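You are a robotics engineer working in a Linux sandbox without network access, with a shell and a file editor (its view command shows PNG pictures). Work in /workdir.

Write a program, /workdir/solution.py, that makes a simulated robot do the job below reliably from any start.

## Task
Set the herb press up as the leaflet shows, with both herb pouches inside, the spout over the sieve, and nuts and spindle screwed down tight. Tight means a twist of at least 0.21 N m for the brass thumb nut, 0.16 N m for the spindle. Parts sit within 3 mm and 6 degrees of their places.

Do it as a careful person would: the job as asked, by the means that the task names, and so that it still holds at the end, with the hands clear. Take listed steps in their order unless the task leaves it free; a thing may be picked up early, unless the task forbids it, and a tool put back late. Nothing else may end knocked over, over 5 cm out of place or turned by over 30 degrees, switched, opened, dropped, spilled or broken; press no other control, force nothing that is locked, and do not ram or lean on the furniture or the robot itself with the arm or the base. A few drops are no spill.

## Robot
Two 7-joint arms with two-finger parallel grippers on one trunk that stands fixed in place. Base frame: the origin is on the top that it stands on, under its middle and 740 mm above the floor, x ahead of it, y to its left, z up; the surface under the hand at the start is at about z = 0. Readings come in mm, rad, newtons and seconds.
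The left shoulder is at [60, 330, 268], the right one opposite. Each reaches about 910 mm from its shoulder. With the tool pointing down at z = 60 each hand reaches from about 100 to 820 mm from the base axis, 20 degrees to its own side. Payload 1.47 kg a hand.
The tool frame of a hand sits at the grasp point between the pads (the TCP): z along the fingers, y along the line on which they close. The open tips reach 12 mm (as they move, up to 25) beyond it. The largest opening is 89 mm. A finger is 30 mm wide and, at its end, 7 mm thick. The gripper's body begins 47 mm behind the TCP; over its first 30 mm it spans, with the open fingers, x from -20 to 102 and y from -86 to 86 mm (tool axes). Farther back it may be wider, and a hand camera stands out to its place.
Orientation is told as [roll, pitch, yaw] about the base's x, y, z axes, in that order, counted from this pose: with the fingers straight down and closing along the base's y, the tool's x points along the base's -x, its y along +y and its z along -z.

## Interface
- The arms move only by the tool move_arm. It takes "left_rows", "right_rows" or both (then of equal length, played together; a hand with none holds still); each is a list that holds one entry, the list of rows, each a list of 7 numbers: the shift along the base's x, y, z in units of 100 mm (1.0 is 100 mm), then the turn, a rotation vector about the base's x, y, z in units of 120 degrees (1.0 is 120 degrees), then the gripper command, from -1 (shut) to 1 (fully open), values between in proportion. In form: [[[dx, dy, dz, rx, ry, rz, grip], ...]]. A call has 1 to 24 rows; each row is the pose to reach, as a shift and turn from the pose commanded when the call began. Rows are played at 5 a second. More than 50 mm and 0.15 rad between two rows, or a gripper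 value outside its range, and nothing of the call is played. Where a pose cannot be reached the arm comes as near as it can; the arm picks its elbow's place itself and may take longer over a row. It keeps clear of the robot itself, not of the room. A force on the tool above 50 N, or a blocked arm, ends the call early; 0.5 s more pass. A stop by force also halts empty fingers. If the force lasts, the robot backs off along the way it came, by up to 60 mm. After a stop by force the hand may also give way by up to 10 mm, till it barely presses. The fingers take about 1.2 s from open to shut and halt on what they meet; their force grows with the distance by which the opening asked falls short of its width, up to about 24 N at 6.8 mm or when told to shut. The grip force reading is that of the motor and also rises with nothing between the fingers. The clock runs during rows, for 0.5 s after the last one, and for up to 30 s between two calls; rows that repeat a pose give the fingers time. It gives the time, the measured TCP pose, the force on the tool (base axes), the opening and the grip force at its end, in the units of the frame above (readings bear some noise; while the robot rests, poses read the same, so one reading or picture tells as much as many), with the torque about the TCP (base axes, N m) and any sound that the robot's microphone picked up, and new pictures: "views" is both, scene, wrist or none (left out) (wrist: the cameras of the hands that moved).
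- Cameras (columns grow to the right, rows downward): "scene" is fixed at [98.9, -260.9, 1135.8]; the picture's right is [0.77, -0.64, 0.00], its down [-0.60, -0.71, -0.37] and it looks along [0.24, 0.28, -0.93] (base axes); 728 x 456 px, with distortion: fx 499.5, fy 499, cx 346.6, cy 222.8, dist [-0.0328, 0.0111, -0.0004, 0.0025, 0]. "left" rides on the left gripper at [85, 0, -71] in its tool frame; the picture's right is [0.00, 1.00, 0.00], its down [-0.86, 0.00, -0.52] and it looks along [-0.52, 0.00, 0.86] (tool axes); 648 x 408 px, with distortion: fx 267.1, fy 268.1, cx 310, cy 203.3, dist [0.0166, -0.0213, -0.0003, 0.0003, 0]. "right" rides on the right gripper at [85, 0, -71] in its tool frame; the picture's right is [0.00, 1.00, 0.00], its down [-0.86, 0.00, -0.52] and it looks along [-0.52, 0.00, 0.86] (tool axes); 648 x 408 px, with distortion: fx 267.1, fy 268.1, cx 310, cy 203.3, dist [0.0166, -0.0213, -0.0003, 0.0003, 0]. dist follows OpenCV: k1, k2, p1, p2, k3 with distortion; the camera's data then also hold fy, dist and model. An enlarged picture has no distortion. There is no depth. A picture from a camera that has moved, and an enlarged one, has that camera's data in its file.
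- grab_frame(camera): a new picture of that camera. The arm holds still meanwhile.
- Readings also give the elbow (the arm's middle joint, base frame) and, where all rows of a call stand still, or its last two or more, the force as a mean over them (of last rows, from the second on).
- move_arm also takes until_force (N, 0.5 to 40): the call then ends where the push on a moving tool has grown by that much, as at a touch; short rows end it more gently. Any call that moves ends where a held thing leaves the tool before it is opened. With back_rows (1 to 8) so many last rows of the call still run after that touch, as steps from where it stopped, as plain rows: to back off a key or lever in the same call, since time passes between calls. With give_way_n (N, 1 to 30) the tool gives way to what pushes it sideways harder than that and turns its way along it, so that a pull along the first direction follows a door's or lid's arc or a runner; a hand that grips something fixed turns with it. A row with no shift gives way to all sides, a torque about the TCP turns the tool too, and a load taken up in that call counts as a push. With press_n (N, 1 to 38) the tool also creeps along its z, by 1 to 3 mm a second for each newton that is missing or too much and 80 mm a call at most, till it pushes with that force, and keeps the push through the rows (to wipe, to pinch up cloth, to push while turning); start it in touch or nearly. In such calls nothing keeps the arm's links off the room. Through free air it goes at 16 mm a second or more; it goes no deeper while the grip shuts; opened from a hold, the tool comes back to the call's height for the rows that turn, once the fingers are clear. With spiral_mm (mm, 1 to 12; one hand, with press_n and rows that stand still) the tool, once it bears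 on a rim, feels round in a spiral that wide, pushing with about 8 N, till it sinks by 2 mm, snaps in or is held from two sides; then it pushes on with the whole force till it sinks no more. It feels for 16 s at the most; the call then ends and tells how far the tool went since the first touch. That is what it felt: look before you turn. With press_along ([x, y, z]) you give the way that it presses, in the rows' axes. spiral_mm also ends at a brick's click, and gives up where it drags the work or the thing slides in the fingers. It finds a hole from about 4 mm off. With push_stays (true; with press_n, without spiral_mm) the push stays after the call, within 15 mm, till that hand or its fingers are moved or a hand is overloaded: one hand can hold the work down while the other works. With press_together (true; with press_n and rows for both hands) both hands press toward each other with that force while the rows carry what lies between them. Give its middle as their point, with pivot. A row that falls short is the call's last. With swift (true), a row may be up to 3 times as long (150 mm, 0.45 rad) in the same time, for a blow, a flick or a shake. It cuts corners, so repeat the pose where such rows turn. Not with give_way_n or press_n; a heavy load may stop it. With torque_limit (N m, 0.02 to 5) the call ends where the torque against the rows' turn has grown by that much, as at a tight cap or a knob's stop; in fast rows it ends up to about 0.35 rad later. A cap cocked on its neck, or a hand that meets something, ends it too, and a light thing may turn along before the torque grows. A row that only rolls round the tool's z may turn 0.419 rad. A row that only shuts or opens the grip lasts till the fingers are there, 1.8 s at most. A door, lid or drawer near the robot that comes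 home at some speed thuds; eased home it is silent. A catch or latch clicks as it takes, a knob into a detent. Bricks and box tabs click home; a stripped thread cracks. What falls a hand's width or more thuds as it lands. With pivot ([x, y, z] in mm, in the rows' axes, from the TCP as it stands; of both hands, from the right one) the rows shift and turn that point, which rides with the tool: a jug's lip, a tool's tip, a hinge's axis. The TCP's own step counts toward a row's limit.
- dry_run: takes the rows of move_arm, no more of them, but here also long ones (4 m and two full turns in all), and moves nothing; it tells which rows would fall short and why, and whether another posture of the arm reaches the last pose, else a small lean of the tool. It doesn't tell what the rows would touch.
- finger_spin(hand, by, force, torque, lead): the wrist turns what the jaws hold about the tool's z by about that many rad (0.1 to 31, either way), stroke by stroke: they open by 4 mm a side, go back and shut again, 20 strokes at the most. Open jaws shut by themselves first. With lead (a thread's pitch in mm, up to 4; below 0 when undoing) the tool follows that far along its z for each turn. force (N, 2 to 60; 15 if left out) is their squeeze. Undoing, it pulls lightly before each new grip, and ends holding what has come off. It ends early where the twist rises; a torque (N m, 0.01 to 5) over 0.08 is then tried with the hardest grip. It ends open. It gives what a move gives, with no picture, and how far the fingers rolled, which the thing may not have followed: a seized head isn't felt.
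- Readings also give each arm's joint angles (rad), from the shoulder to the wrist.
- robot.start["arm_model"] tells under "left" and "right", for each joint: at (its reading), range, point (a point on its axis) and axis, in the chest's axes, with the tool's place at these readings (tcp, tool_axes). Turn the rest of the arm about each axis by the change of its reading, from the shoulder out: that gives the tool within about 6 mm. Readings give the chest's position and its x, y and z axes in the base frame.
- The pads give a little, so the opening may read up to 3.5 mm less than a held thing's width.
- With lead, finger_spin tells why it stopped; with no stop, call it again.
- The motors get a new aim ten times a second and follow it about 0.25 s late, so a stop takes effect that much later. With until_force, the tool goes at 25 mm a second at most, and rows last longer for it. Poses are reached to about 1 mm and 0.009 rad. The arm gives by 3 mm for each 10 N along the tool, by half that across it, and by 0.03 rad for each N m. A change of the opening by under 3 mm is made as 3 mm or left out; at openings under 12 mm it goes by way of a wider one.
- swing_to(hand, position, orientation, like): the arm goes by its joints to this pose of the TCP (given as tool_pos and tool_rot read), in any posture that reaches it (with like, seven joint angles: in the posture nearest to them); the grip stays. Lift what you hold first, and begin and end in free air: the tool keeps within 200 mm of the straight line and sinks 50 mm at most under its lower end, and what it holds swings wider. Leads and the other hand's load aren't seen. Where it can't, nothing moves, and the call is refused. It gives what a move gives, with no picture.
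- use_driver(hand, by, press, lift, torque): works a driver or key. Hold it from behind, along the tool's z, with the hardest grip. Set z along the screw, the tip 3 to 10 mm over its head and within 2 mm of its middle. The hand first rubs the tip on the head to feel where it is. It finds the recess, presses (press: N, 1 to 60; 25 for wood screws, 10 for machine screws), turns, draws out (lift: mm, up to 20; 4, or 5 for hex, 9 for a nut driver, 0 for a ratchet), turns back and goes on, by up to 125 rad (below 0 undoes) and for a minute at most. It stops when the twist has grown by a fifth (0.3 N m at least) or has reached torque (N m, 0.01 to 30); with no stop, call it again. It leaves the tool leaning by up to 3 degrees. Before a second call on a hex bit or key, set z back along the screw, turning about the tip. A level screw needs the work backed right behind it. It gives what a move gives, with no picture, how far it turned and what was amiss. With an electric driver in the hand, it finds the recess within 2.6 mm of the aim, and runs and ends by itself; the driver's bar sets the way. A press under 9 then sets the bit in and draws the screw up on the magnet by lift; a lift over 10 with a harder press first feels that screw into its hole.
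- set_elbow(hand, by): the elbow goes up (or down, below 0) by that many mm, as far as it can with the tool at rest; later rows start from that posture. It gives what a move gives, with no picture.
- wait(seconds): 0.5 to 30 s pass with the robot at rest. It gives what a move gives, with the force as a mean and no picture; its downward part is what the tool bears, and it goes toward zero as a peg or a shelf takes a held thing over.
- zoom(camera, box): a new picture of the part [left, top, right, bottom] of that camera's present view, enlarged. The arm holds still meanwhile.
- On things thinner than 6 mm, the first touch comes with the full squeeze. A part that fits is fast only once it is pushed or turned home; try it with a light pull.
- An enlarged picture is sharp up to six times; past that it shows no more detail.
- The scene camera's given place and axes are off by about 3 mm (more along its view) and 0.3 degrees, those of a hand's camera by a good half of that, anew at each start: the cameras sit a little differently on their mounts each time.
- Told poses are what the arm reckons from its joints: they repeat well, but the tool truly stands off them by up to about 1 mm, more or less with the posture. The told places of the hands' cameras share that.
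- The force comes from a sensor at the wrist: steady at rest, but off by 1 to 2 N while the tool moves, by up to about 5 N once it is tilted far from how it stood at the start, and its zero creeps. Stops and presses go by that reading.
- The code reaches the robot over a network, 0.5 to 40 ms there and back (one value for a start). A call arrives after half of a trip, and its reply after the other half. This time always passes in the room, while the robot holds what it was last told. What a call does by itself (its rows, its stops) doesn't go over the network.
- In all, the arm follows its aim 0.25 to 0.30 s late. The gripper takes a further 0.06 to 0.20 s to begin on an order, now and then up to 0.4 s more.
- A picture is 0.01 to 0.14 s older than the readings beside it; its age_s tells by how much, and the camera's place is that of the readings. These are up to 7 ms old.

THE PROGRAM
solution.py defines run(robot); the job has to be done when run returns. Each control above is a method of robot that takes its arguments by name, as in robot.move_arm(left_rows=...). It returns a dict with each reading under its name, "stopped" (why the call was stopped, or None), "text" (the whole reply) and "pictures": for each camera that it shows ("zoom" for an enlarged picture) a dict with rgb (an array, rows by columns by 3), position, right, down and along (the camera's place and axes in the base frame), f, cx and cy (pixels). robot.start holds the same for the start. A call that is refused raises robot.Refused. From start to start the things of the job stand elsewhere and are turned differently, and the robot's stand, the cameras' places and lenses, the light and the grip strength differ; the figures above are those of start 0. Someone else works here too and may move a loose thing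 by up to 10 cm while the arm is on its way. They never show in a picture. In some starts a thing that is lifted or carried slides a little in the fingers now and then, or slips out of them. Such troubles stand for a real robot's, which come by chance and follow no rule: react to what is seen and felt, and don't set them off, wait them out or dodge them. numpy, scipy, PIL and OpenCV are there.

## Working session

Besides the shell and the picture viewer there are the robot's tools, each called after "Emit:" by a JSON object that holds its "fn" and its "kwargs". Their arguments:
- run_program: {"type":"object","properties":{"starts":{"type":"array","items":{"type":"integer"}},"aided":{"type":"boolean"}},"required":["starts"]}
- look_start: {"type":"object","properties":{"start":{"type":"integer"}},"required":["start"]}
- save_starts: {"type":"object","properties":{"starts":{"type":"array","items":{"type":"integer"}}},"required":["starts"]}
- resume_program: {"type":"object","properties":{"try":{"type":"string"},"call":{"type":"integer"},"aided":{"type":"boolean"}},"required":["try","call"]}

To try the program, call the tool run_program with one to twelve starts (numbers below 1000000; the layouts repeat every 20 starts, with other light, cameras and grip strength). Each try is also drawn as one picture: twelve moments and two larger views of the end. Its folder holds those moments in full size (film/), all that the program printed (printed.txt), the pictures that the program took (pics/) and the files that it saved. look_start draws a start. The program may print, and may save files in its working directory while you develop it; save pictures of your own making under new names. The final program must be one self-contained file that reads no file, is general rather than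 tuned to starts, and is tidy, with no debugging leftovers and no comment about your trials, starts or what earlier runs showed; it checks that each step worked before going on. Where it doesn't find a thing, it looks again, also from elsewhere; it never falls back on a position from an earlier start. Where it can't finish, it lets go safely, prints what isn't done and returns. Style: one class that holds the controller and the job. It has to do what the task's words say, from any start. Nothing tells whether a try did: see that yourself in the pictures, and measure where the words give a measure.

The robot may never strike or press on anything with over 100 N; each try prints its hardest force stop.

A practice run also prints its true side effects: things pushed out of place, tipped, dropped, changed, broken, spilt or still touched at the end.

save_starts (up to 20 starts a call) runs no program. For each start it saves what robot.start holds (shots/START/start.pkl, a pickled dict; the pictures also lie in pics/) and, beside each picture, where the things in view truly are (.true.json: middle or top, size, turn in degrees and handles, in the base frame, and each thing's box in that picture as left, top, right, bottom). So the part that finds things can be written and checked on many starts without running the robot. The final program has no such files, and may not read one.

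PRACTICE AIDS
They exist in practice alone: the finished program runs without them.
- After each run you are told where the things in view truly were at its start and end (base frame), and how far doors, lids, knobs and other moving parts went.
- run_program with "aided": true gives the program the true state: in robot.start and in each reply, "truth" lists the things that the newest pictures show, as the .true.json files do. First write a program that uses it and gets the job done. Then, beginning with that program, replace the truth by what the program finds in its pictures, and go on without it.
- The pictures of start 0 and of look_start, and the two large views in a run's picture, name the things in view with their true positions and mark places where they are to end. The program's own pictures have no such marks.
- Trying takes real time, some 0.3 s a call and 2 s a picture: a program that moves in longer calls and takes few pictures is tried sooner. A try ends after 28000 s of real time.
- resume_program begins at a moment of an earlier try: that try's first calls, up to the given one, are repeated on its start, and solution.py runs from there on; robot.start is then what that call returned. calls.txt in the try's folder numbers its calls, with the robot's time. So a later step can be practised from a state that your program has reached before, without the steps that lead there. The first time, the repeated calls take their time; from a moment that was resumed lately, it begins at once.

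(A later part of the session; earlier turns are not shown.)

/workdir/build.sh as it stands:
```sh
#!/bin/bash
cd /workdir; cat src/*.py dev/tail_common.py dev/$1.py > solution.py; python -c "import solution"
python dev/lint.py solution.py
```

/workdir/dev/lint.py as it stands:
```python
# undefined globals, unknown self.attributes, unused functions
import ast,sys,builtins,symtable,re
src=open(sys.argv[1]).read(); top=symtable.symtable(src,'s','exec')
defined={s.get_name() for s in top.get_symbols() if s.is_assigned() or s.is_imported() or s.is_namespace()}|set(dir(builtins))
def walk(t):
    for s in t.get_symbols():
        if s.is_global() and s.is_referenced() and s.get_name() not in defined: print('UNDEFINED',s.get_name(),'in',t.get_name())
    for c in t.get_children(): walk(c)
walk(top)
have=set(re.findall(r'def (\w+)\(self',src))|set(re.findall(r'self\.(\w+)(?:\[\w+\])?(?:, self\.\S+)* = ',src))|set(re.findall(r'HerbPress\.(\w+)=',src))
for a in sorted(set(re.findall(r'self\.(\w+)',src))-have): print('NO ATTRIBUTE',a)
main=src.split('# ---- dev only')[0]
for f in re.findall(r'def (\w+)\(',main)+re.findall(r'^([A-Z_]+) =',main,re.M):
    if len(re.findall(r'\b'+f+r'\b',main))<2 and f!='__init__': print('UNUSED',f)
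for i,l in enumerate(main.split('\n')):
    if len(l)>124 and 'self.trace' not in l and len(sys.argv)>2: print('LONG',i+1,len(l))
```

```bash
cd /workdir; cat src/30_survey.py src/40_sight.py; cat dev/t_plan.py dev/ev_survey.py dev/both.sh
```

```text
    # ------------------------------------------------------------------ looking

    def note(self, name, place):
        self.places[name], self.last_seen[name] = place, apply(place, SHAPES[kind_of(name)].middle)
        self.solids[name] = placed(place, SHAPES[kind_of(name)].solids)

    def forget(self, name):
        self.places.pop(name, None)
        self.solids.pop(name, None)

    def screens(self, *but):
        """All known solids but those of the named things."""
        return [solid for name, solids in self.solids.items() if name not in but for solid in solids]

    def learn_seat(self, hand, camera):
        """A camera's told place is its seat on the tool plus a steady offset from the tool's reading: tell them apart."""
        lens, tool = self.lens[hand], self.tool(hand)
        lens.rows = np.vstack([lens.rows, np.hstack([tool[:3, :3], np.eye(3), (camera - tool)[:3, 3:]])])
        lens.seat[:3, 3], lens.offset = np.linalg.lstsq(lens.rows[:, :6], lens.rows[:, 6], rcond=None)[0].reshape(2, 3)

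    def snap(self, hand, window):
        """A shot of that window of the hand camera's view."""
        picture = self.call("zoom", camera=hand, box=[round(float(v)) for v in window])["pictures"]["zoom"]
        shot = make_shot(picture, self.mount[hand])
        self.learn_seat(hand, shot.told)
        shot.hand, shot.tool = hand, shot.told @ np.linalg.inv(self.lens[hand].seat)
        shot.screens = placed(shot.tool, hand_solids(self.opening(hand))[:-2])
        self.keep("snap", shot, picture)
        return shot

    def look(self, hand, points, margin=14):
        """A shot that is filled by the points, with a margin in mm."""
        lens = self.lens[hand]
        view = Rec(camera=self.tool(hand) @ lens.seat, focal=lens.focal, centre=lens.centre)
        pixels = project(view, (points[:, None] + margin * np.vstack([np.eye(3), -np.eye(3)])).reshape(-1, 3))
        low, high = pixels.min(0).clip(0, lens.size), pixels.max(0).clip(0, lens.size)
        finest = lens.focal / np.linalg.norm(points.mean(0) - view.camera[:3, 3]) / 3.5     # 3.5 pixels a mm
        size = lens.size * np.clip(((high - low) / lens.size).max(), min(max(finest, 0.25), 1), 1)
        corner = ((low + high - size) / 2).clip(0, lens.size - size)
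        return self.snap(hand, [*corner, *(corner + size)])

    def overview(self, hand, y, near, jitter=0.0):
        """Two wide shots from high above, of the bench near the robot or of its far part."""
        x, z, pitch = (320, 350, 0.55) if near else (360, 380, 0.0)
        origin = np.array([x, y, z]) + jitter * self.rng.uniform(-1, 1, 3) * [1, 1, 0]
        routes = [[pose(yawed(a) @ turn([0, pitch, 0]) @ DOWNWARD, origin)] for a in np.linspace(-0.45, 0.45, 7)]
        self.solids["anything"] = [box((100, 700), (-700, 700), (0, 165))]
        options = self.rate(hand, routes, self.opening(hand), alone=True)
        try:
            require(options, "no posture")
            self.go(hand, options[0].joints)
        except RuntimeError:
            return []
        finally:
            del self.solids["anything"]
        width, height = self.lens[hand].size
        return [self.snap(hand, [left * width, 0, (left + 0.57) * width, 0.64 * height]) for left in (0, 0.43)]

    def overviews(self, jitter=0.0):
        sides = {"right": -230, "left": self.places["frame"][1, 3] + 270}
        return [shot for near in (False, True) for hand in sides for shot in self.overview(hand, sides[hand], near, jitter)]

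    def find(self, shots, names, least=0.5, lost=None):
        """Find the named things in the shots, the surest first. Gives the names that are still missing.

        Things of the lost kind may have tumbled.
        """
        for name in names:
            self.forget(name)
        screens = self.screens() + [cylinder(68, (0, 90), *chain.points[0, :2]) for chain in self.chains.values()]
        bench = grid((380, 720, 0), 3) + [380, 40, 0]
        block = bench[distance_to(self.solids["block"][0], bench) < 1] if "block" in self.solids else bench[:0]
        for solid in screens:
            bench = bench[distance_to(solid, bench + 5 * UP) > 10]
        found = [sighting for kind in dict.fromkeys(map(kind_of, names))
                 for rests, spots in ((SHAPES[kind].rests[:None if kind == lost else 1], bench), (SHAPES[kind].perches, block))
                 for rest in rests for shot in shots for sighting in sightings(shot, kind, rest, spots, screens)]
        missing = list(names)
        while found := [s for s in found if s.score > least and s.kind in map(kind_of, missing)]:
            best = max(found, key=lambda sighting: sighting.score)
            name = next(name for name in missing if kind_of(name) == best.kind)
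            self.note(name, best.place)
            self.trace("found", name, self.last_seen[name], round(np.degrees(lean(best.place))), round(best.score, 2))
            missing.remove(name)
            found = [s for s in found if s is not best and not overlaps(s, best.kind, best.place)]
        return missing

    def find_fixture(self, shots, kind):
        """Find the leaflet or the block, which stand to the right of the press. False if no shot shows it."""
        shape, screens, results = SHAPES[kind], self.screens(kind), []
        guess = apply(self.places["frame"], FIXTURES[kind].near)
        for shot in shots:
            if in_view(shot, guess[None]).all():
                place = search(shot, shape, [pose(yawed(a), guess) for a in np.arange(-0.14, 0.15, 0.02)],
                               FIXTURES[kind].reach, 3, screens)
                place = fit([shot], shape, place, (4, 4, 0.5, 0.002, 0.002, 0.03), screens)
                score, share = judge(shot, shape, place, screens)
                results.append((score * min(1, 2 * share), place))
        score, place = max(results, key=lambda result: result[0], default=(0, None))
        if score > 0.5:
            self.trace("found", kind, place[:3, 3], round(score, 2))
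            self.note(kind, place)
        return score > 0.5

    def calibrate(self, hand):
        """Learn the camera's seat on the hand from shots of the frame with the wrist rolled three ways."""
        frame, shape, screens = self.places["frame"], SHAPES["frame"], self.screens("frame")
        routes = [[frame @ pose(yawed(a) @ DOWNWARD, (-15, 0, 250))] for a in np.arange(0, 6.2, 0.8)]
        options = self.rate(hand, routes, self.opening(hand), alone=True)
        require(options, f"the {hand} arm cannot reach the press")
        joints, shots = options[0].joints[0].copy(), []
        for roll in np.array([2.1, 0, -2.1]) * np.copysign(1, self.joints(hand)[6]):
            joints[6] = roll
            self.go(hand, joints[None])
            shots.append(self.look(hand, apply(frame, shape.bounds[shape.bounds[:, 2] < 70]), 4))
        guesses = [shifted(frame, z * UP) for z in np.arange(-9, 10, 1.5)]
        seen = [fit([shot], shape, search(shot, shape, guesses, (12, 12, 0), 1.5, screens),
                    (3, 3, 3, 0.01, 0.01, 0.02), screens) for shot in shots]
        rates = np.vstack([np.hstack([np.eye(3)[:, :2], -shot.camera[:3, :3]]) for shot in shots])
        x, y, *offset = np.linalg.lstsq(rates, np.concatenate([place[:3, 3] for place in seen]), rcond=None)[0]
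        frame = pose(yawed(np.mean([heading(place) for place in seen])), (x, y, 0))
        for shot in shots:
            shot.camera = shot.camera @ pose(np.eye(3), offset)
        for _ in range(2):
            frame = fit(shots, shape, frame, (3, 3, 0.2, 0.002, 0.002, 0.01), screens, (2, 2, 2, 0.005, 0.005, 0.005))
        scores = [judge(shot, shape, frame, screens)[0] for shot in shots]
        self.trace("calibrated", hand, frame[:3, 3], turn_between(np.eye(3), frame[:3, :3]) * 57.3, np.round(scores, 2))
        [self.keep("calib", shot, [("frame", frame)]) for shot in shots]
        require(np.mean(scores) > 0.6, f"the {hand} camera does not make out the frame")
        self.mount[hand] = np.linalg.inv(shots[0].told) @ shots[0].camera
        self.trace("mount", self.mount[hand][:3, 3], turn_between(np.eye(3), self.mount[hand][:3, :3]) * 57.3)
        self.note("frame", pose(yawed(heading(frame)), frame[:3, 3] * [1, 1, 0]))

    def survey(self):
        """Find the press and what stands round it, calibrate both cameras on it, and find the parts."""
        shots = []
        self.solids["room"] = [box((-2000, 2000), (480, 1200), (0, 2000))]
        for hand, y in (("right", -230), ("right", -60), ("left", 200)):
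            shots += self.overview(hand, y, near=False)
            if not self.find(shots[-2:], ["frame"], 0.55):
                break
        require("frame" in self.places, "the press frame was not found")
        self.solids["room"] = placed(self.places["frame"], ROOM)
        shots += self.overview("right", -230, near=True)
        for near in (False, True):
            shots += self.overview("left", self.places["frame"][1, 3] + 270, near)
        for kind in FIXTURES:
            found = self.find_fixture(shots, kind) or self.find_fixture(self.overviews(60), kind)
            require(found, f"the {kind} was not found")
        for hand in HANDS:
            self.persist(self.calibrate, hand)
        for shot in shots:
            shot.camera = shot.told @ self.mount[shot.hand]
        self.find_fixture(shots, "block")
        if self.find(shots, list(STEPS)):
            self.find(shots + self.overviews(70), list(STEPS))

    # ------------------------------------------------------------------ close looks

    def sight(self, shot, name, guesses, reach, spread, screens, pivot=None):
        """The place of a thing that the shot shows near one of the guesses, and how well it shows there."""
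        shape = SHAPES[kind_of(name)]
        place = search(shot, shape, guesses, (reach, reach, 0), reach / 7, screens)
        spread = (*spread[:5], spread[5] if shape.turns or abs(place[2, 2]) < 0.98 else 1e-4)
        place = fit([shot], shape, place, spread, screens, pivot=pivot)
        self.keep("sight", shot, [(name, place)])
        return place, judge(shot, shape, place, screens)[0]

    def sight_base(self, shot, base, screens):
        """Where the shot shows the frame or the block. What is in the press is noted as moving with the frame."""
        known = self.places[base]
        seen, score = self.sight(shot, base, [known], 3.5 if base == "frame" else 7, (1.5, 1.5, 0.7, 0.002, 0.002, 0.01),
                                 screens + self.screens(base))
        self.trace("  ", base, seen[:3, 3] - known[:3, 3], round(score, 2))
        if score < 0.5:
            return known
        moved = at(*seen[:2, 3], 0, heading(seen)) @ np.linalg.inv(known)
        for name in [base] + (self.in_press if base == "frame" else []):
            self.note(name, moved @ self.places[name])
        return seen

    def sight_part(self, shot, name):
        """Where the shot shows a loose part that was known before, or None."""
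        known, screens = self.places[name], self.screens(name)
        if lean(known) > 0.2:
            middle = at(*apply(known, SHAPES[kind_of(name)].middle))
            tilt, reach = (0.1, 14) if name == "spindle" else (0.01, 7)
            guesses = [middle @ at(0, 0, 0, yaw) @ np.linalg.inv(middle) @ known for yaw in np.arange(-0.12, 0.13, 0.04)]
            place, score = self.sight(shot, name, guesses, reach, (3, 3, 1.5, tilt, tilt, 0.1), screens)
            if name == "spindle" and lean(known) < 2:
                knob, bearing = apply(place, SHAPES[name].middle), np.arctan2(-place[1, 2], -place[0, 2])
                guesses = [at(*knob[:2], 0, bearing + yaw) @ rest
                           for yaw in np.arange(-0.14, 0.15, 0.02) for rest in SHAPES["threaded"].rests]
                place, score = self.sight(shot, "threaded", guesses, 4.9, (1, 1, 0.7, 0.02, 0.02, 0.02), screens)
        elif name == "spindle":
            hole = apply(self.sight_base(shot, "block", []), 17 * UP)
            guesses = [at(*hole[:2], 4, heading(known) + a) for a in np.arange(-0.5, 0.55, 0.1)]
            place = search(shot, SHAPES[name], guesses, (8, 8, 0), 1, screens)
            slant = turn(np.cross(UP, place[:3, 3] - hole) / 66)
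            guess = pose(slant, hole - slant @ hole) @ at(*hole[:2], 4, heading(place))
            place, score = self.sight(shot, name, [guess], 0.7, (0.4, 0.4, 0.7, 0.05, 0.05, 0.1), screens, hole)
        else:
            tilt = 0.05 if lean(known) > 0.03 else 0.003
            place, score = self.sight(shot, name, [known], 8.4, (3, 3, 1, tilt, tilt, 0.06), screens)
        self.trace("   seen", place[:3, 3], place[:3, 3] - known[:3, 3], round(lean(place), 3), round(score, 2))
        return place if score > 0.4 else None

    def sight_load(self, shot):
        """Where the shot shows the held part: as it was gripped, unless it has slid or swung in the fingers."""
        held, spread = self.held, (1.5, 1.5, 1.2, 0.03, 0.03, 0.03)
        kind = "threaded" if held.name == "spindle" and abs(held.place[2, 2]) < 0.95 else kind_of(held.name)
        rolls = np.arange(-0.5, 0.55, 0.1) if kind == "spindle" else [0]
        place, score = self.sight(shot, kind, [shot.tool @ held.place @ at(0, 0, 0, a) for a in rolls], 2.1, spread, [])
        pads = shot.tool @ raised(12)
        swung = [shifted(pads @ pose(turn([0, swing, 0]), (0, 0, 0)) @ np.linalg.inv(pads) @ place, -4 * UP)
                 for swing in np.arange(-0.3, 0.31, 0.015 if kind == "threaded" else 0.05)]
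        slid = search(shot, SHAPES[kind], swung, (8, 0, 8), 0.8, axes=pads[:3, :3])
        other, other_score = self.sight(shot, kind, [slid], 0.7, spread, [])
        self.trace("   alternative", round(score, 2), round(other_score, 2), (other - place)[:3, 3]) if other_score > score + 0.03 else None
        if other_score > score + 0.1:
            place, score = other, other_score
        change = np.linalg.inv(shot.tool) @ place
        self.trace("   load", change[:3, 3] - held.place[:3, 3], turn_between(held.place[:3, :3], change[:3, :3]) * 57.3, round(score, 2))
        require(score > 0.42, "it does not show in the fingers")
        held.place = change
        self.load[held.hand] = placed(change, SHAPES[kind_of(held.name)].solids)
        return place

    def seat_of(self, name):
        """A part's place in the press, centred on the part that takes it."""
        step = STEPS[name]
        seat = self.places["frame"] @ step.seat
        if step.support in self.in_press:
            seat[:2, 3] = self.places[step.support][:2, 3]
        return seat

    def sight_seated(self, hand, name, heights, reach, spread):
        """Look for a part at these heights over its seat and note it there. False if it does not show."""
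        shape = SHAPES[kind_of(name)]
        self.note(name, self.seat_of(name))
        shot = self.look(hand, np.vstack([apply(self.places[name] @ raised(z), shape.bounds) for z in heights]
                                         + [apply(self.places["frame"], ring(50, 65)[0])]), 8)
        error = raised(self.sight_base(shot, "frame", [])[2, 3])
        seat, screens = error @ self.seat_of(name), self.screens(name)
        if kind_of(name) == "pouch":
            top = apply(seat, shape.patch[0])
            yellow = sample(shot.colour, project(shot, top)[None])[0, in_view(shot, top, screens), 2] > 0.14
            self.trace("   seated", name, yellow.sum(), len(yellow))
            return len(yellow) > 10 and yellow.mean() > 0.85
        rolls = np.arange(0, 1, 0.13) if name == "spindle" else [0]
        seen, score = self.sight(shot, name, [seat @ at(0, 0, z, a) for z in heights for a in rolls], reach, spread, screens)
        self.note(name, np.linalg.inv(error) @ seen)
        self.trace("   seated", name, self.off_seat(name)[:3, 3], turn_between(np.eye(3), self.off_seat(name)[:3, :3]) * 57.3, round(score, 2))
        return score > 0.42

    def sight_screwed(self, hand, name):
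        """How high a part stands over its seat on its thread."""
        heights = np.arange(-4 * STEPS[name].thread.bears, STEPS[name].drop + 6, 1.5)
        for attempt in range(3):
            hand = self.hover_seat(name) if attempt else hand
            if self.sight_seated(hand, name, heights, 0.7, (0.4, 0.4, 2, 0.02, 0.02, 0.1)):
                return self.off_seat(name)[2, 3]
        return None

    def off_seat(self, name):
        return np.linalg.inv(self.places["frame"] @ STEPS[name].seat) @ self.places[name]

    def hover(self, spot, heights):
        """Bring whichever hand suits over a spot. Gives that hand."""
        routes = [[pose(yawed(a) @ turn([0, tilt, 0]) @ DOWNWARD, (*spot[:2], z))]
                  for a in np.arange(0, 6.2, 0.5) for z in heights for tilt in (0, 0.3)]
        options = [option for hand in HANDS for option in self.rate(hand, routes, self.opening(hand), alone=True)[:1]]
        require(options, "no arm reaches over it")
        option = min(options, key=lambda option: option.cost)
        self.go(option.hand, option.joints)
        return option.hand

    def hover_seat(self, name):
        seat = self.seat_of(name)[:3, 3]
        return self.hover(seat + self.rng.uniform(-25, 25, 3), (max(seat[2] + 130, 240),))

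    def find_below(self, name, least):
        """Look for a part, however it lies, from over the spot where it was last seen. False if it does not show."""
        kind, spot = kind_of(name), self.last_seen[name] * [1, 1, 0]
        try:
            shape, hand = SHAPES[kind], self.hover(spot, (240, 290))
        except RuntimeError:
            return False
        if self.find([self.look(hand, spot[None], 150)], [name], least, kind):
            return False
        shot = self.look(hand, self.last_seen[name][None], 65)
        if self.find([shot], [name], least, kind):
            return False
        place = self.places[name]
        if shape.marks is not None and abs(place[2, 2]) > 0.9 and self.last_seen[name][2] < 20:
            faces = [at(*place[:2, 3], 0) @ shape.rests[i] for i in (0, -1)]
            plain, marked = sorted(faces, key=lambda face: apply(face, shape.marks)[0, 0, 2])
            score = edge_score(shot, apply(marked, shape.marks), grid((2.5, 2.5, 0), 0.5)).max()
            self.trace("   marks", round(score, 2))
            self.note(name, marked if score > 0.4 else plain)
        return True

    def look_for(self, name):
        """Find a part again: from over the spot where it was, else all over the bench."""
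        loose = [other for other in STEPS if other not in self.in_press]
        for jitter, least in ((0, 0.55), (20, 0.46), (90, 0.4)):
            if jitter:
                self.find(self.overviews(jitter), loose, lost=kind_of(name))
            if name in self.last_seen and self.find_below(name, least):
                return
        raise RuntimeError("it was not found")
# offline: is there a plan for every part in every layout?
import sys,pickle,time; sys.path.insert(0,'/workdir'); sys.path.insert(0,'/workdir/dev')
from solution import *
from data import truth
class R: pass
def setup(n):
    r=R(); r.start=pickle.load(open(f'/workdir/shots/{n}/start.pkl','rb')); self=HerbPress(r); cnt={}
    self.trace=lambda *a:None
    for t in truth(n):
        k=t['kind']; c=t['c']; name=k
        if k in('pouch','nut'): cnt[k]=cnt.get(k,0)+1; name=f'{k} {cnt[k]}'
        if k=='spindle':
            if t['tilt']<20: P=at(c[0],c[1],4)
            else:
                a=SPY(t); P=at(c[0]-35*np.cos(a),c[1]-35*np.sin(a),0,a)@SHAPES["spindle"].rests[0]
        elif k=='crossbar': P=at(c[0],c[1],0,t['yaw']+np.pi/2)
        elif k=='leaflet': P=at(c[0]-96,c[1],0,t['yaw']+np.pi/2)
        else: P=at(c[0],c[1],30 if k=='nut' else 0,t['yaw'])
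        self.note(name,P)
    F=self.places['frame']; self.solids['room']=placed(F,ROOM); self.note('block',F@at(89.5,-290,0))
    if 'leaflet' not in self.places: self.note('leaflet',F@at(145,-270,0))
    # a robot that only swings
    def call(name,**a):
        assert name=='swing_to'; h=a['hand']; self.reading=dict(self.reading); self.reading[h+'_joint angles']=a['like']; self.reading[h+'_tool_pos']=a['position']; self.reading[h+'_tool_rot']=a['orientation']; self.swings+=1
        return {'stopped':None}
    self.call=call; self.swings=0; self.carry=lambda h,j:None
    return self
SPY=lambda t:t['yaw']+np.pi/2
def tour(self):
    out=[]; S=self.solids; F=self.places['frame']; self.snap=lambda *a:1
    self.solids={'mast':S['mast'],'room':[box((-2000, 2000), (480, 1200), (0, 2000))]}
    if not self.overview('right',-230,False): out.append('!!view0')
    self.solids.update(room=S['room'],frame=S['frame'])
    for i,(h,y,near) in enumerate((('right',-230,True),('left',F[1,3]+270,False),('left',F[1,3]+270,True))):
        if not self.overview(h,y,near): out.append(f'!!view{i+1}')
    self.solids.update(leaflet=S['leaflet'],block=S['block'])
    for hand in HANDS:
        routes = [[F @ pose(yawed(a) @ DOWNWARD, (-15, 0, 250))] for a in np.arange(0, 6.2, 0.8)]
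        joints=self.rate(hand, routes, self.opening(hand), alone=True)[0].joints[0].copy()
        for roll in np.array([2.1, 0, -2.1]) * np.copysign(1, self.joints(hand)[6]):
            joints[6] = roll
            try: self.go(hand, joints[None])
            except RuntimeError as e: out.append(f'!!calib {e}')
    self.solids=S; return out
def walk(self,name,take,put):
    h=take.hand; self.go(h,np.vstack([take.joints,put.joints])); self.reading=dict(self.reading); self.reading[h+'_grip_width']=take.grasp.width
    self.forget(name); self.load[h]=placed(np.linalg.inv(take.grasp.tool),SHAPES[kind_of(name)].solids)
    try: self.travel(h,put.joints[0])
    finally:
        self.load[h]=None; self.note(name,self.places.get(put.step.base,np.eye(4))@put.seat)
        self.reading[h+'_grip_width']=take.grasp.width+11
        j=self.solve(h,shifted(put.route[-1],(min(put.step.depth,15)+45)*UP)[None],put.joints[-1:])[0][0]; self.reading[h+'_joint angles']=j
if __name__=='__main__':
  for n in map(int,sys.argv[1:]):
    self=setup(n); out=[]; t0=time.time()
    out+=tour(self)
    for name in STEPS:
        if name not in self.places: out.append(name+' ?'); continue
        for _ in range(4):
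            plans=self.plans_ahead(name); was=self.last_seen[name][:2].round()
            plan = plans[0] if plans and plans[0][0].gap > 8 else self.plan_relocation(name) or next(iter(plans), None)
            if not plan: out.append(f'{name} NONE {was}'); break
            t,p=plan; txt=f'{t.hand[0]}{t.gap:.0f}/{p.gap:.0f}'
            if p.step.base is None: out.append(f'[MOVE {name} {was} {txt} tilt {np.pi-lean(t.route[0]):.2f} w{t.grasp.width:.0f}+{t.spare} to {p.seat[:2,3].round()}]')
            elif p.step is INTO_HOLE: out.append(f'STAND {txt} {np.pi-lean(t.route[0]):.1f}')
            elif t.gap<15: out.append(f'{name} {txt}')
            try: walk(self,name,t,p)
            except RuntimeError as e: out.append(f'!!{name}: {e}'); self.note(name,self.places.get(p.step.base,np.eye(4))@p.seat)
            if p.step is STEPS[name]: break
        self.note(name,self.places['frame']@STEPS[name].seat); self.in_press.append(name)
    print(n,round(time.time()-t0),'s',self.swings,'swings',' '.join(out),flush=True)
import sys,time,pickle,glob
sys.path.insert(0,'/workdir/dev'); sys.path.insert(0,'/workdir')
from solution import *
from data import *
class R: pass
for n,D in surveys():
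    if len(sys.argv)>1 and str(n) not in sys.argv[1].split(','): continue
    r=R(); r.start=pickle.load(open(f'/workdir/runs/007_start{n}/start.pkl','rb'))
    self=HerbPress(r); log={}
    self.trace=lambda *a: log.__setitem__(a[1],a[-1])
    S=[]
    for d in D:
        s=make_shot(d['pic'],np.eye(4)); s.screens=placed(d['tool'],hand_solids(89)[:-2]); s.hand=d['hand']; S.append(s)
    t0=time.time()
    m=self.find(S[2:4],['frame']); F=self.places['frame']
    self.solids["room"]=placed(F,ROOM)
    self.find_fixture(S,'leaflet'); self.find_fixture(S,'block'); t1=time.time()
    m+=self.find(S,list(STEPS))
    T=truth(n); f=[t for t in T if t['kind']=='frame'][0]['c']; T.append(dict(kind='block',c=f+[89.5,-290,0]))
    out=[]
    for name,P in self.places.items():
        k=kind_of(name); c=apply(P,[96 if k=='leaflet' else 0,0,44 if k=='spindle' else 0])
        e=min(np.linalg.norm(c[:2]-t['c'][:2]) for t in T if t['kind']==k)
        out.append(f"{name[:4]} {log[name]:.2f}/{e:.0f}"+('!!' if e>7 else ''))
    print(n,'missing',m,round(t1-t0),round(time.time()-t0),' '.join(out),flush=True)
    pickle.dump(self.places,open(f'/workdir/dev/places{n}.pkl','wb'))
    if len(sys.argv)>2:
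        exec(open('/workdir/dev/vz.py').read())
        for s,d in zip(S,D): s.rgb=d['pic']['rgb']
        sheet([draw(s,[(SHAPES[kind_of(k)],P) for k,P in self.places.items()]) for s in S[:4]],2,w=900)
#!/bin/bash
# both.sh script "args a" "args b"
cd /workdir; export OMP_NUM_THREADS=1 OPENBLAS_NUM_THREADS=1
timeout 560 python dev/$1 $2 > /tmp/a.txt 2>&1 &
timeout 560 python dev/$1 $3 > /tmp/b.txt 2>&1; wait; cat /tmp/a.txt /tmp/b.txt
```

```bash
cd /workdir; ./build.sh t_job; dev/both.sh t_plan.py "0 1 2 3 4 5 6 7 8 9" "10 11 12 13 14 15 16 17 18 19"
```

```text
0 22 s 125 swings [MOVE beaker [112. 159.] r22/45 tilt 0.50 w44+16 to [230. 110.]] [MOVE sieve [225. 249.] r35/38 tilt 0.50 w47+16 to [250. 150.]] [MOVE plunger [  89. -164.] l22/48 tilt 0.50 w22+16 to [510. 130.]] [MOVE spindle [471. -46.] l21/33 tilt 0.52 w11+16 to [549. 150.]] STAND r37/24 0.8
1 22 s 128 swings [MOVE beaker [159. 146.] r34/23 tilt 0.30 w44+16 to [430. 200.]] [MOVE plunger [ 155. -201.] r38/42 tilt 0.50 w22+16 to [510. 120.]] [MOVE spindle [ 276. -116.] l26/60 tilt 0.00 w50+16 to [510.  61.]] STAND l37/30 0.8
2 14 s 121 swings [MOVE disc [119. 213.] l28/31 tilt 0.50 w49+16 to [310. 170.]] [MOVE spindle [ 464. -476.] r20/43 tilt 0.00 w50+16 to [370.  71.]] STAND l37/35 0.8
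3 23 s 105 swings [MOVE pan [121. 536.] l54/47 tilt 0.15 w5+16 to [230.  80.]] [MOVE plunger [206. 373.] l48/47 tilt 0.50 w22+16 to [510. 420.]] STAND l15/36 0.4
4 10 s 108 swings [MOVE pouch 2 [179. 209.] l29/36 tilt 0.50 w46+16 to [290. 150.]] STAND r42/27 0.6
5 12 s 109 swings pan r11/6 [MOVE pouch 2 [196. 306.] l36/36 tilt 0.50 w46+16 to [410. 150.]] [MOVE crossbar [ 256. -296.] l27/45 tilt 0.30 w28+16 to [510. 150.]] STAND r35/27 0.6
6 12 s 109 swings [MOVE disc [114. 172.] l31/31 tilt 0.50 w49+16 to [270. 170.]] STAND l23/35 0.8
7 13 s 125 swings [MOVE sieve [238. 287.] l32/29 tilt 0.50 w47+16 to [290. 250.]] [MOVE plunger [ 177. -324.] r22/22 tilt 0.70 w22+16 to [290. 170.]] STAND l37/35 0.8
8 16 s 136 swings [MOVE sieve [125. 175.] r22/25 tilt 0.50 w47+16 to [250.  45.]] [MOVE disc [268. 304.] r29/47 tilt 0.30 w49+16 to [270. 185.]] STAND r21/24 0.8
9 21 s 117 swings [MOVE beaker [123.  49.] l29/60 tilt 0.30 w44+16 to [470. 295.]] [MOVE disc [ 93. 155.] l23/31 tilt 0.50 w49+16 to [350. 275.]] [MOVE plunger [101. -36.] l11/61 tilt 0.30 w22+16 to [390. 195.]] [MOVE crossbar [ 233. -240.] l20/45 tilt 0.30 w28+16 to [410. 195.]] STAND r9/26 0.6
10 25 s 131 swings [MOVE sieve [123. 201.] l38/37 tilt 0.50 w47+16 to [430. 295.]] [MOVE disc [275. 359.] l49/47 tilt 0.30 w49+16 to [270. 195.]] [MOVE plunger [ 207. -234.] r48/34 tilt 0.50 w22+16 to [ 250. -225.]] [MOVE crossbar [142.  21.] r15/28 tilt 0.70 w28+16 to [370. 215.]] [MOVE spindle [ 264. -354.] r52/51 tilt 0.35 w50+16 to [ 326. -281.]] STAND l26/32 0.8
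11 21 s 132 swings [MOVE sieve [115.  -1.] l14/38 tilt 0.50 w47+16 to [470. 105.]] [MOVE disc [234. 235.] r24/47 tilt 0.30 w49+16 to [250. 185.]] pouch 1 r14/35 [MOVE plunger [ 129. -216.] r28/48 tilt 0.50 w22+16 to [470. -75.]] [MOVE crossbar [ 232. -315.] r35/35 tilt 0.70 w28+16 to [250.  85.]] STAND r11/26 0.6
12 10 s 107 swings beaker l11/13 [MOVE disc [123. 148.] r20/33 tilt 0.30 w49+16 to [310. 150.]] nut 2 r13/17
13 17 s 119 swings [MOVE sieve [ 77. 153.] l24/31 tilt 0.50 w47+16 to [490.  80.]] [MOVE disc [186. 443.] l31/31 tilt 0.50 w49+16 to [310. 240.]] [MOVE plunger [165. 165.] l51/57 tilt 0.30 w22+16 to [370. 240.]] STAND r17/37 0.8
14 10 s 100 swings [MOVE beaker [255. 230.] r25/29 tilt 0.15 w44+16 to [470. 110.]] STAND r13/24 0.8
15 21 s 132 swings [MOVE disc [248. 286.] r21/44 tilt 0.30 w49+16 to [510. 245.]] [MOVE plunger [ 172. -178.] r36/47 tilt 0.30 w22+16 to [330. 105.]] [MOVE crossbar [ 233. -422.] r31/31 tilt 0.50 w28+16 to [410. 105.]] nut 1 r12/17 [MOVE spindle [ 382. -267.] r24/40 tilt 0.00 w11+16 to [409.  85.]] STAND r37/24 0.8
16 12 s 113 swings [MOVE sieve [201. 214.] l34/38 tilt 0.50 w47+16 to [230. 150.]] plunger l15/35 [MOVE spindle [ 475. -408.] r13/65 tilt 0.30 w15+16 to [250. 209.]] STAND r37/32 0.8
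17 14 s 126 swings [MOVE sieve [117. 209.] l24/25 tilt 0.70 w47+16 to [230.  85.]] [MOVE plunger [ 177. -414.] r39/48 tilt 0.50 w22+16 to [510. -95.]] [MOVE spindle [ 441. -474.] r16/52 tilt 0.00 w50+16 to [311. 105.]] STAND r37/24 0.8
18 11 s 111 swings [MOVE disc [117. -14.] r18/25 tilt 0.50 w49+16 to [270. 150.]] nut 1 r14/17 STAND r12/37 0.8
19 14 s 114 swings sieve r13/18 pouch 2 ? [MOVE plunger [ 186. -323.] r28/48 tilt 0.50 w22+16 to [410. 105.]] [MOVE crossbar [ 351. -390.] r11/47 tilt 0.15 w28+16 to [510.   5.]] [MOVE spindle [ 396. -436.] r6/59 tilt 0.00 w50+16 to [454.  41.]] STAND r19/18 0.4
```

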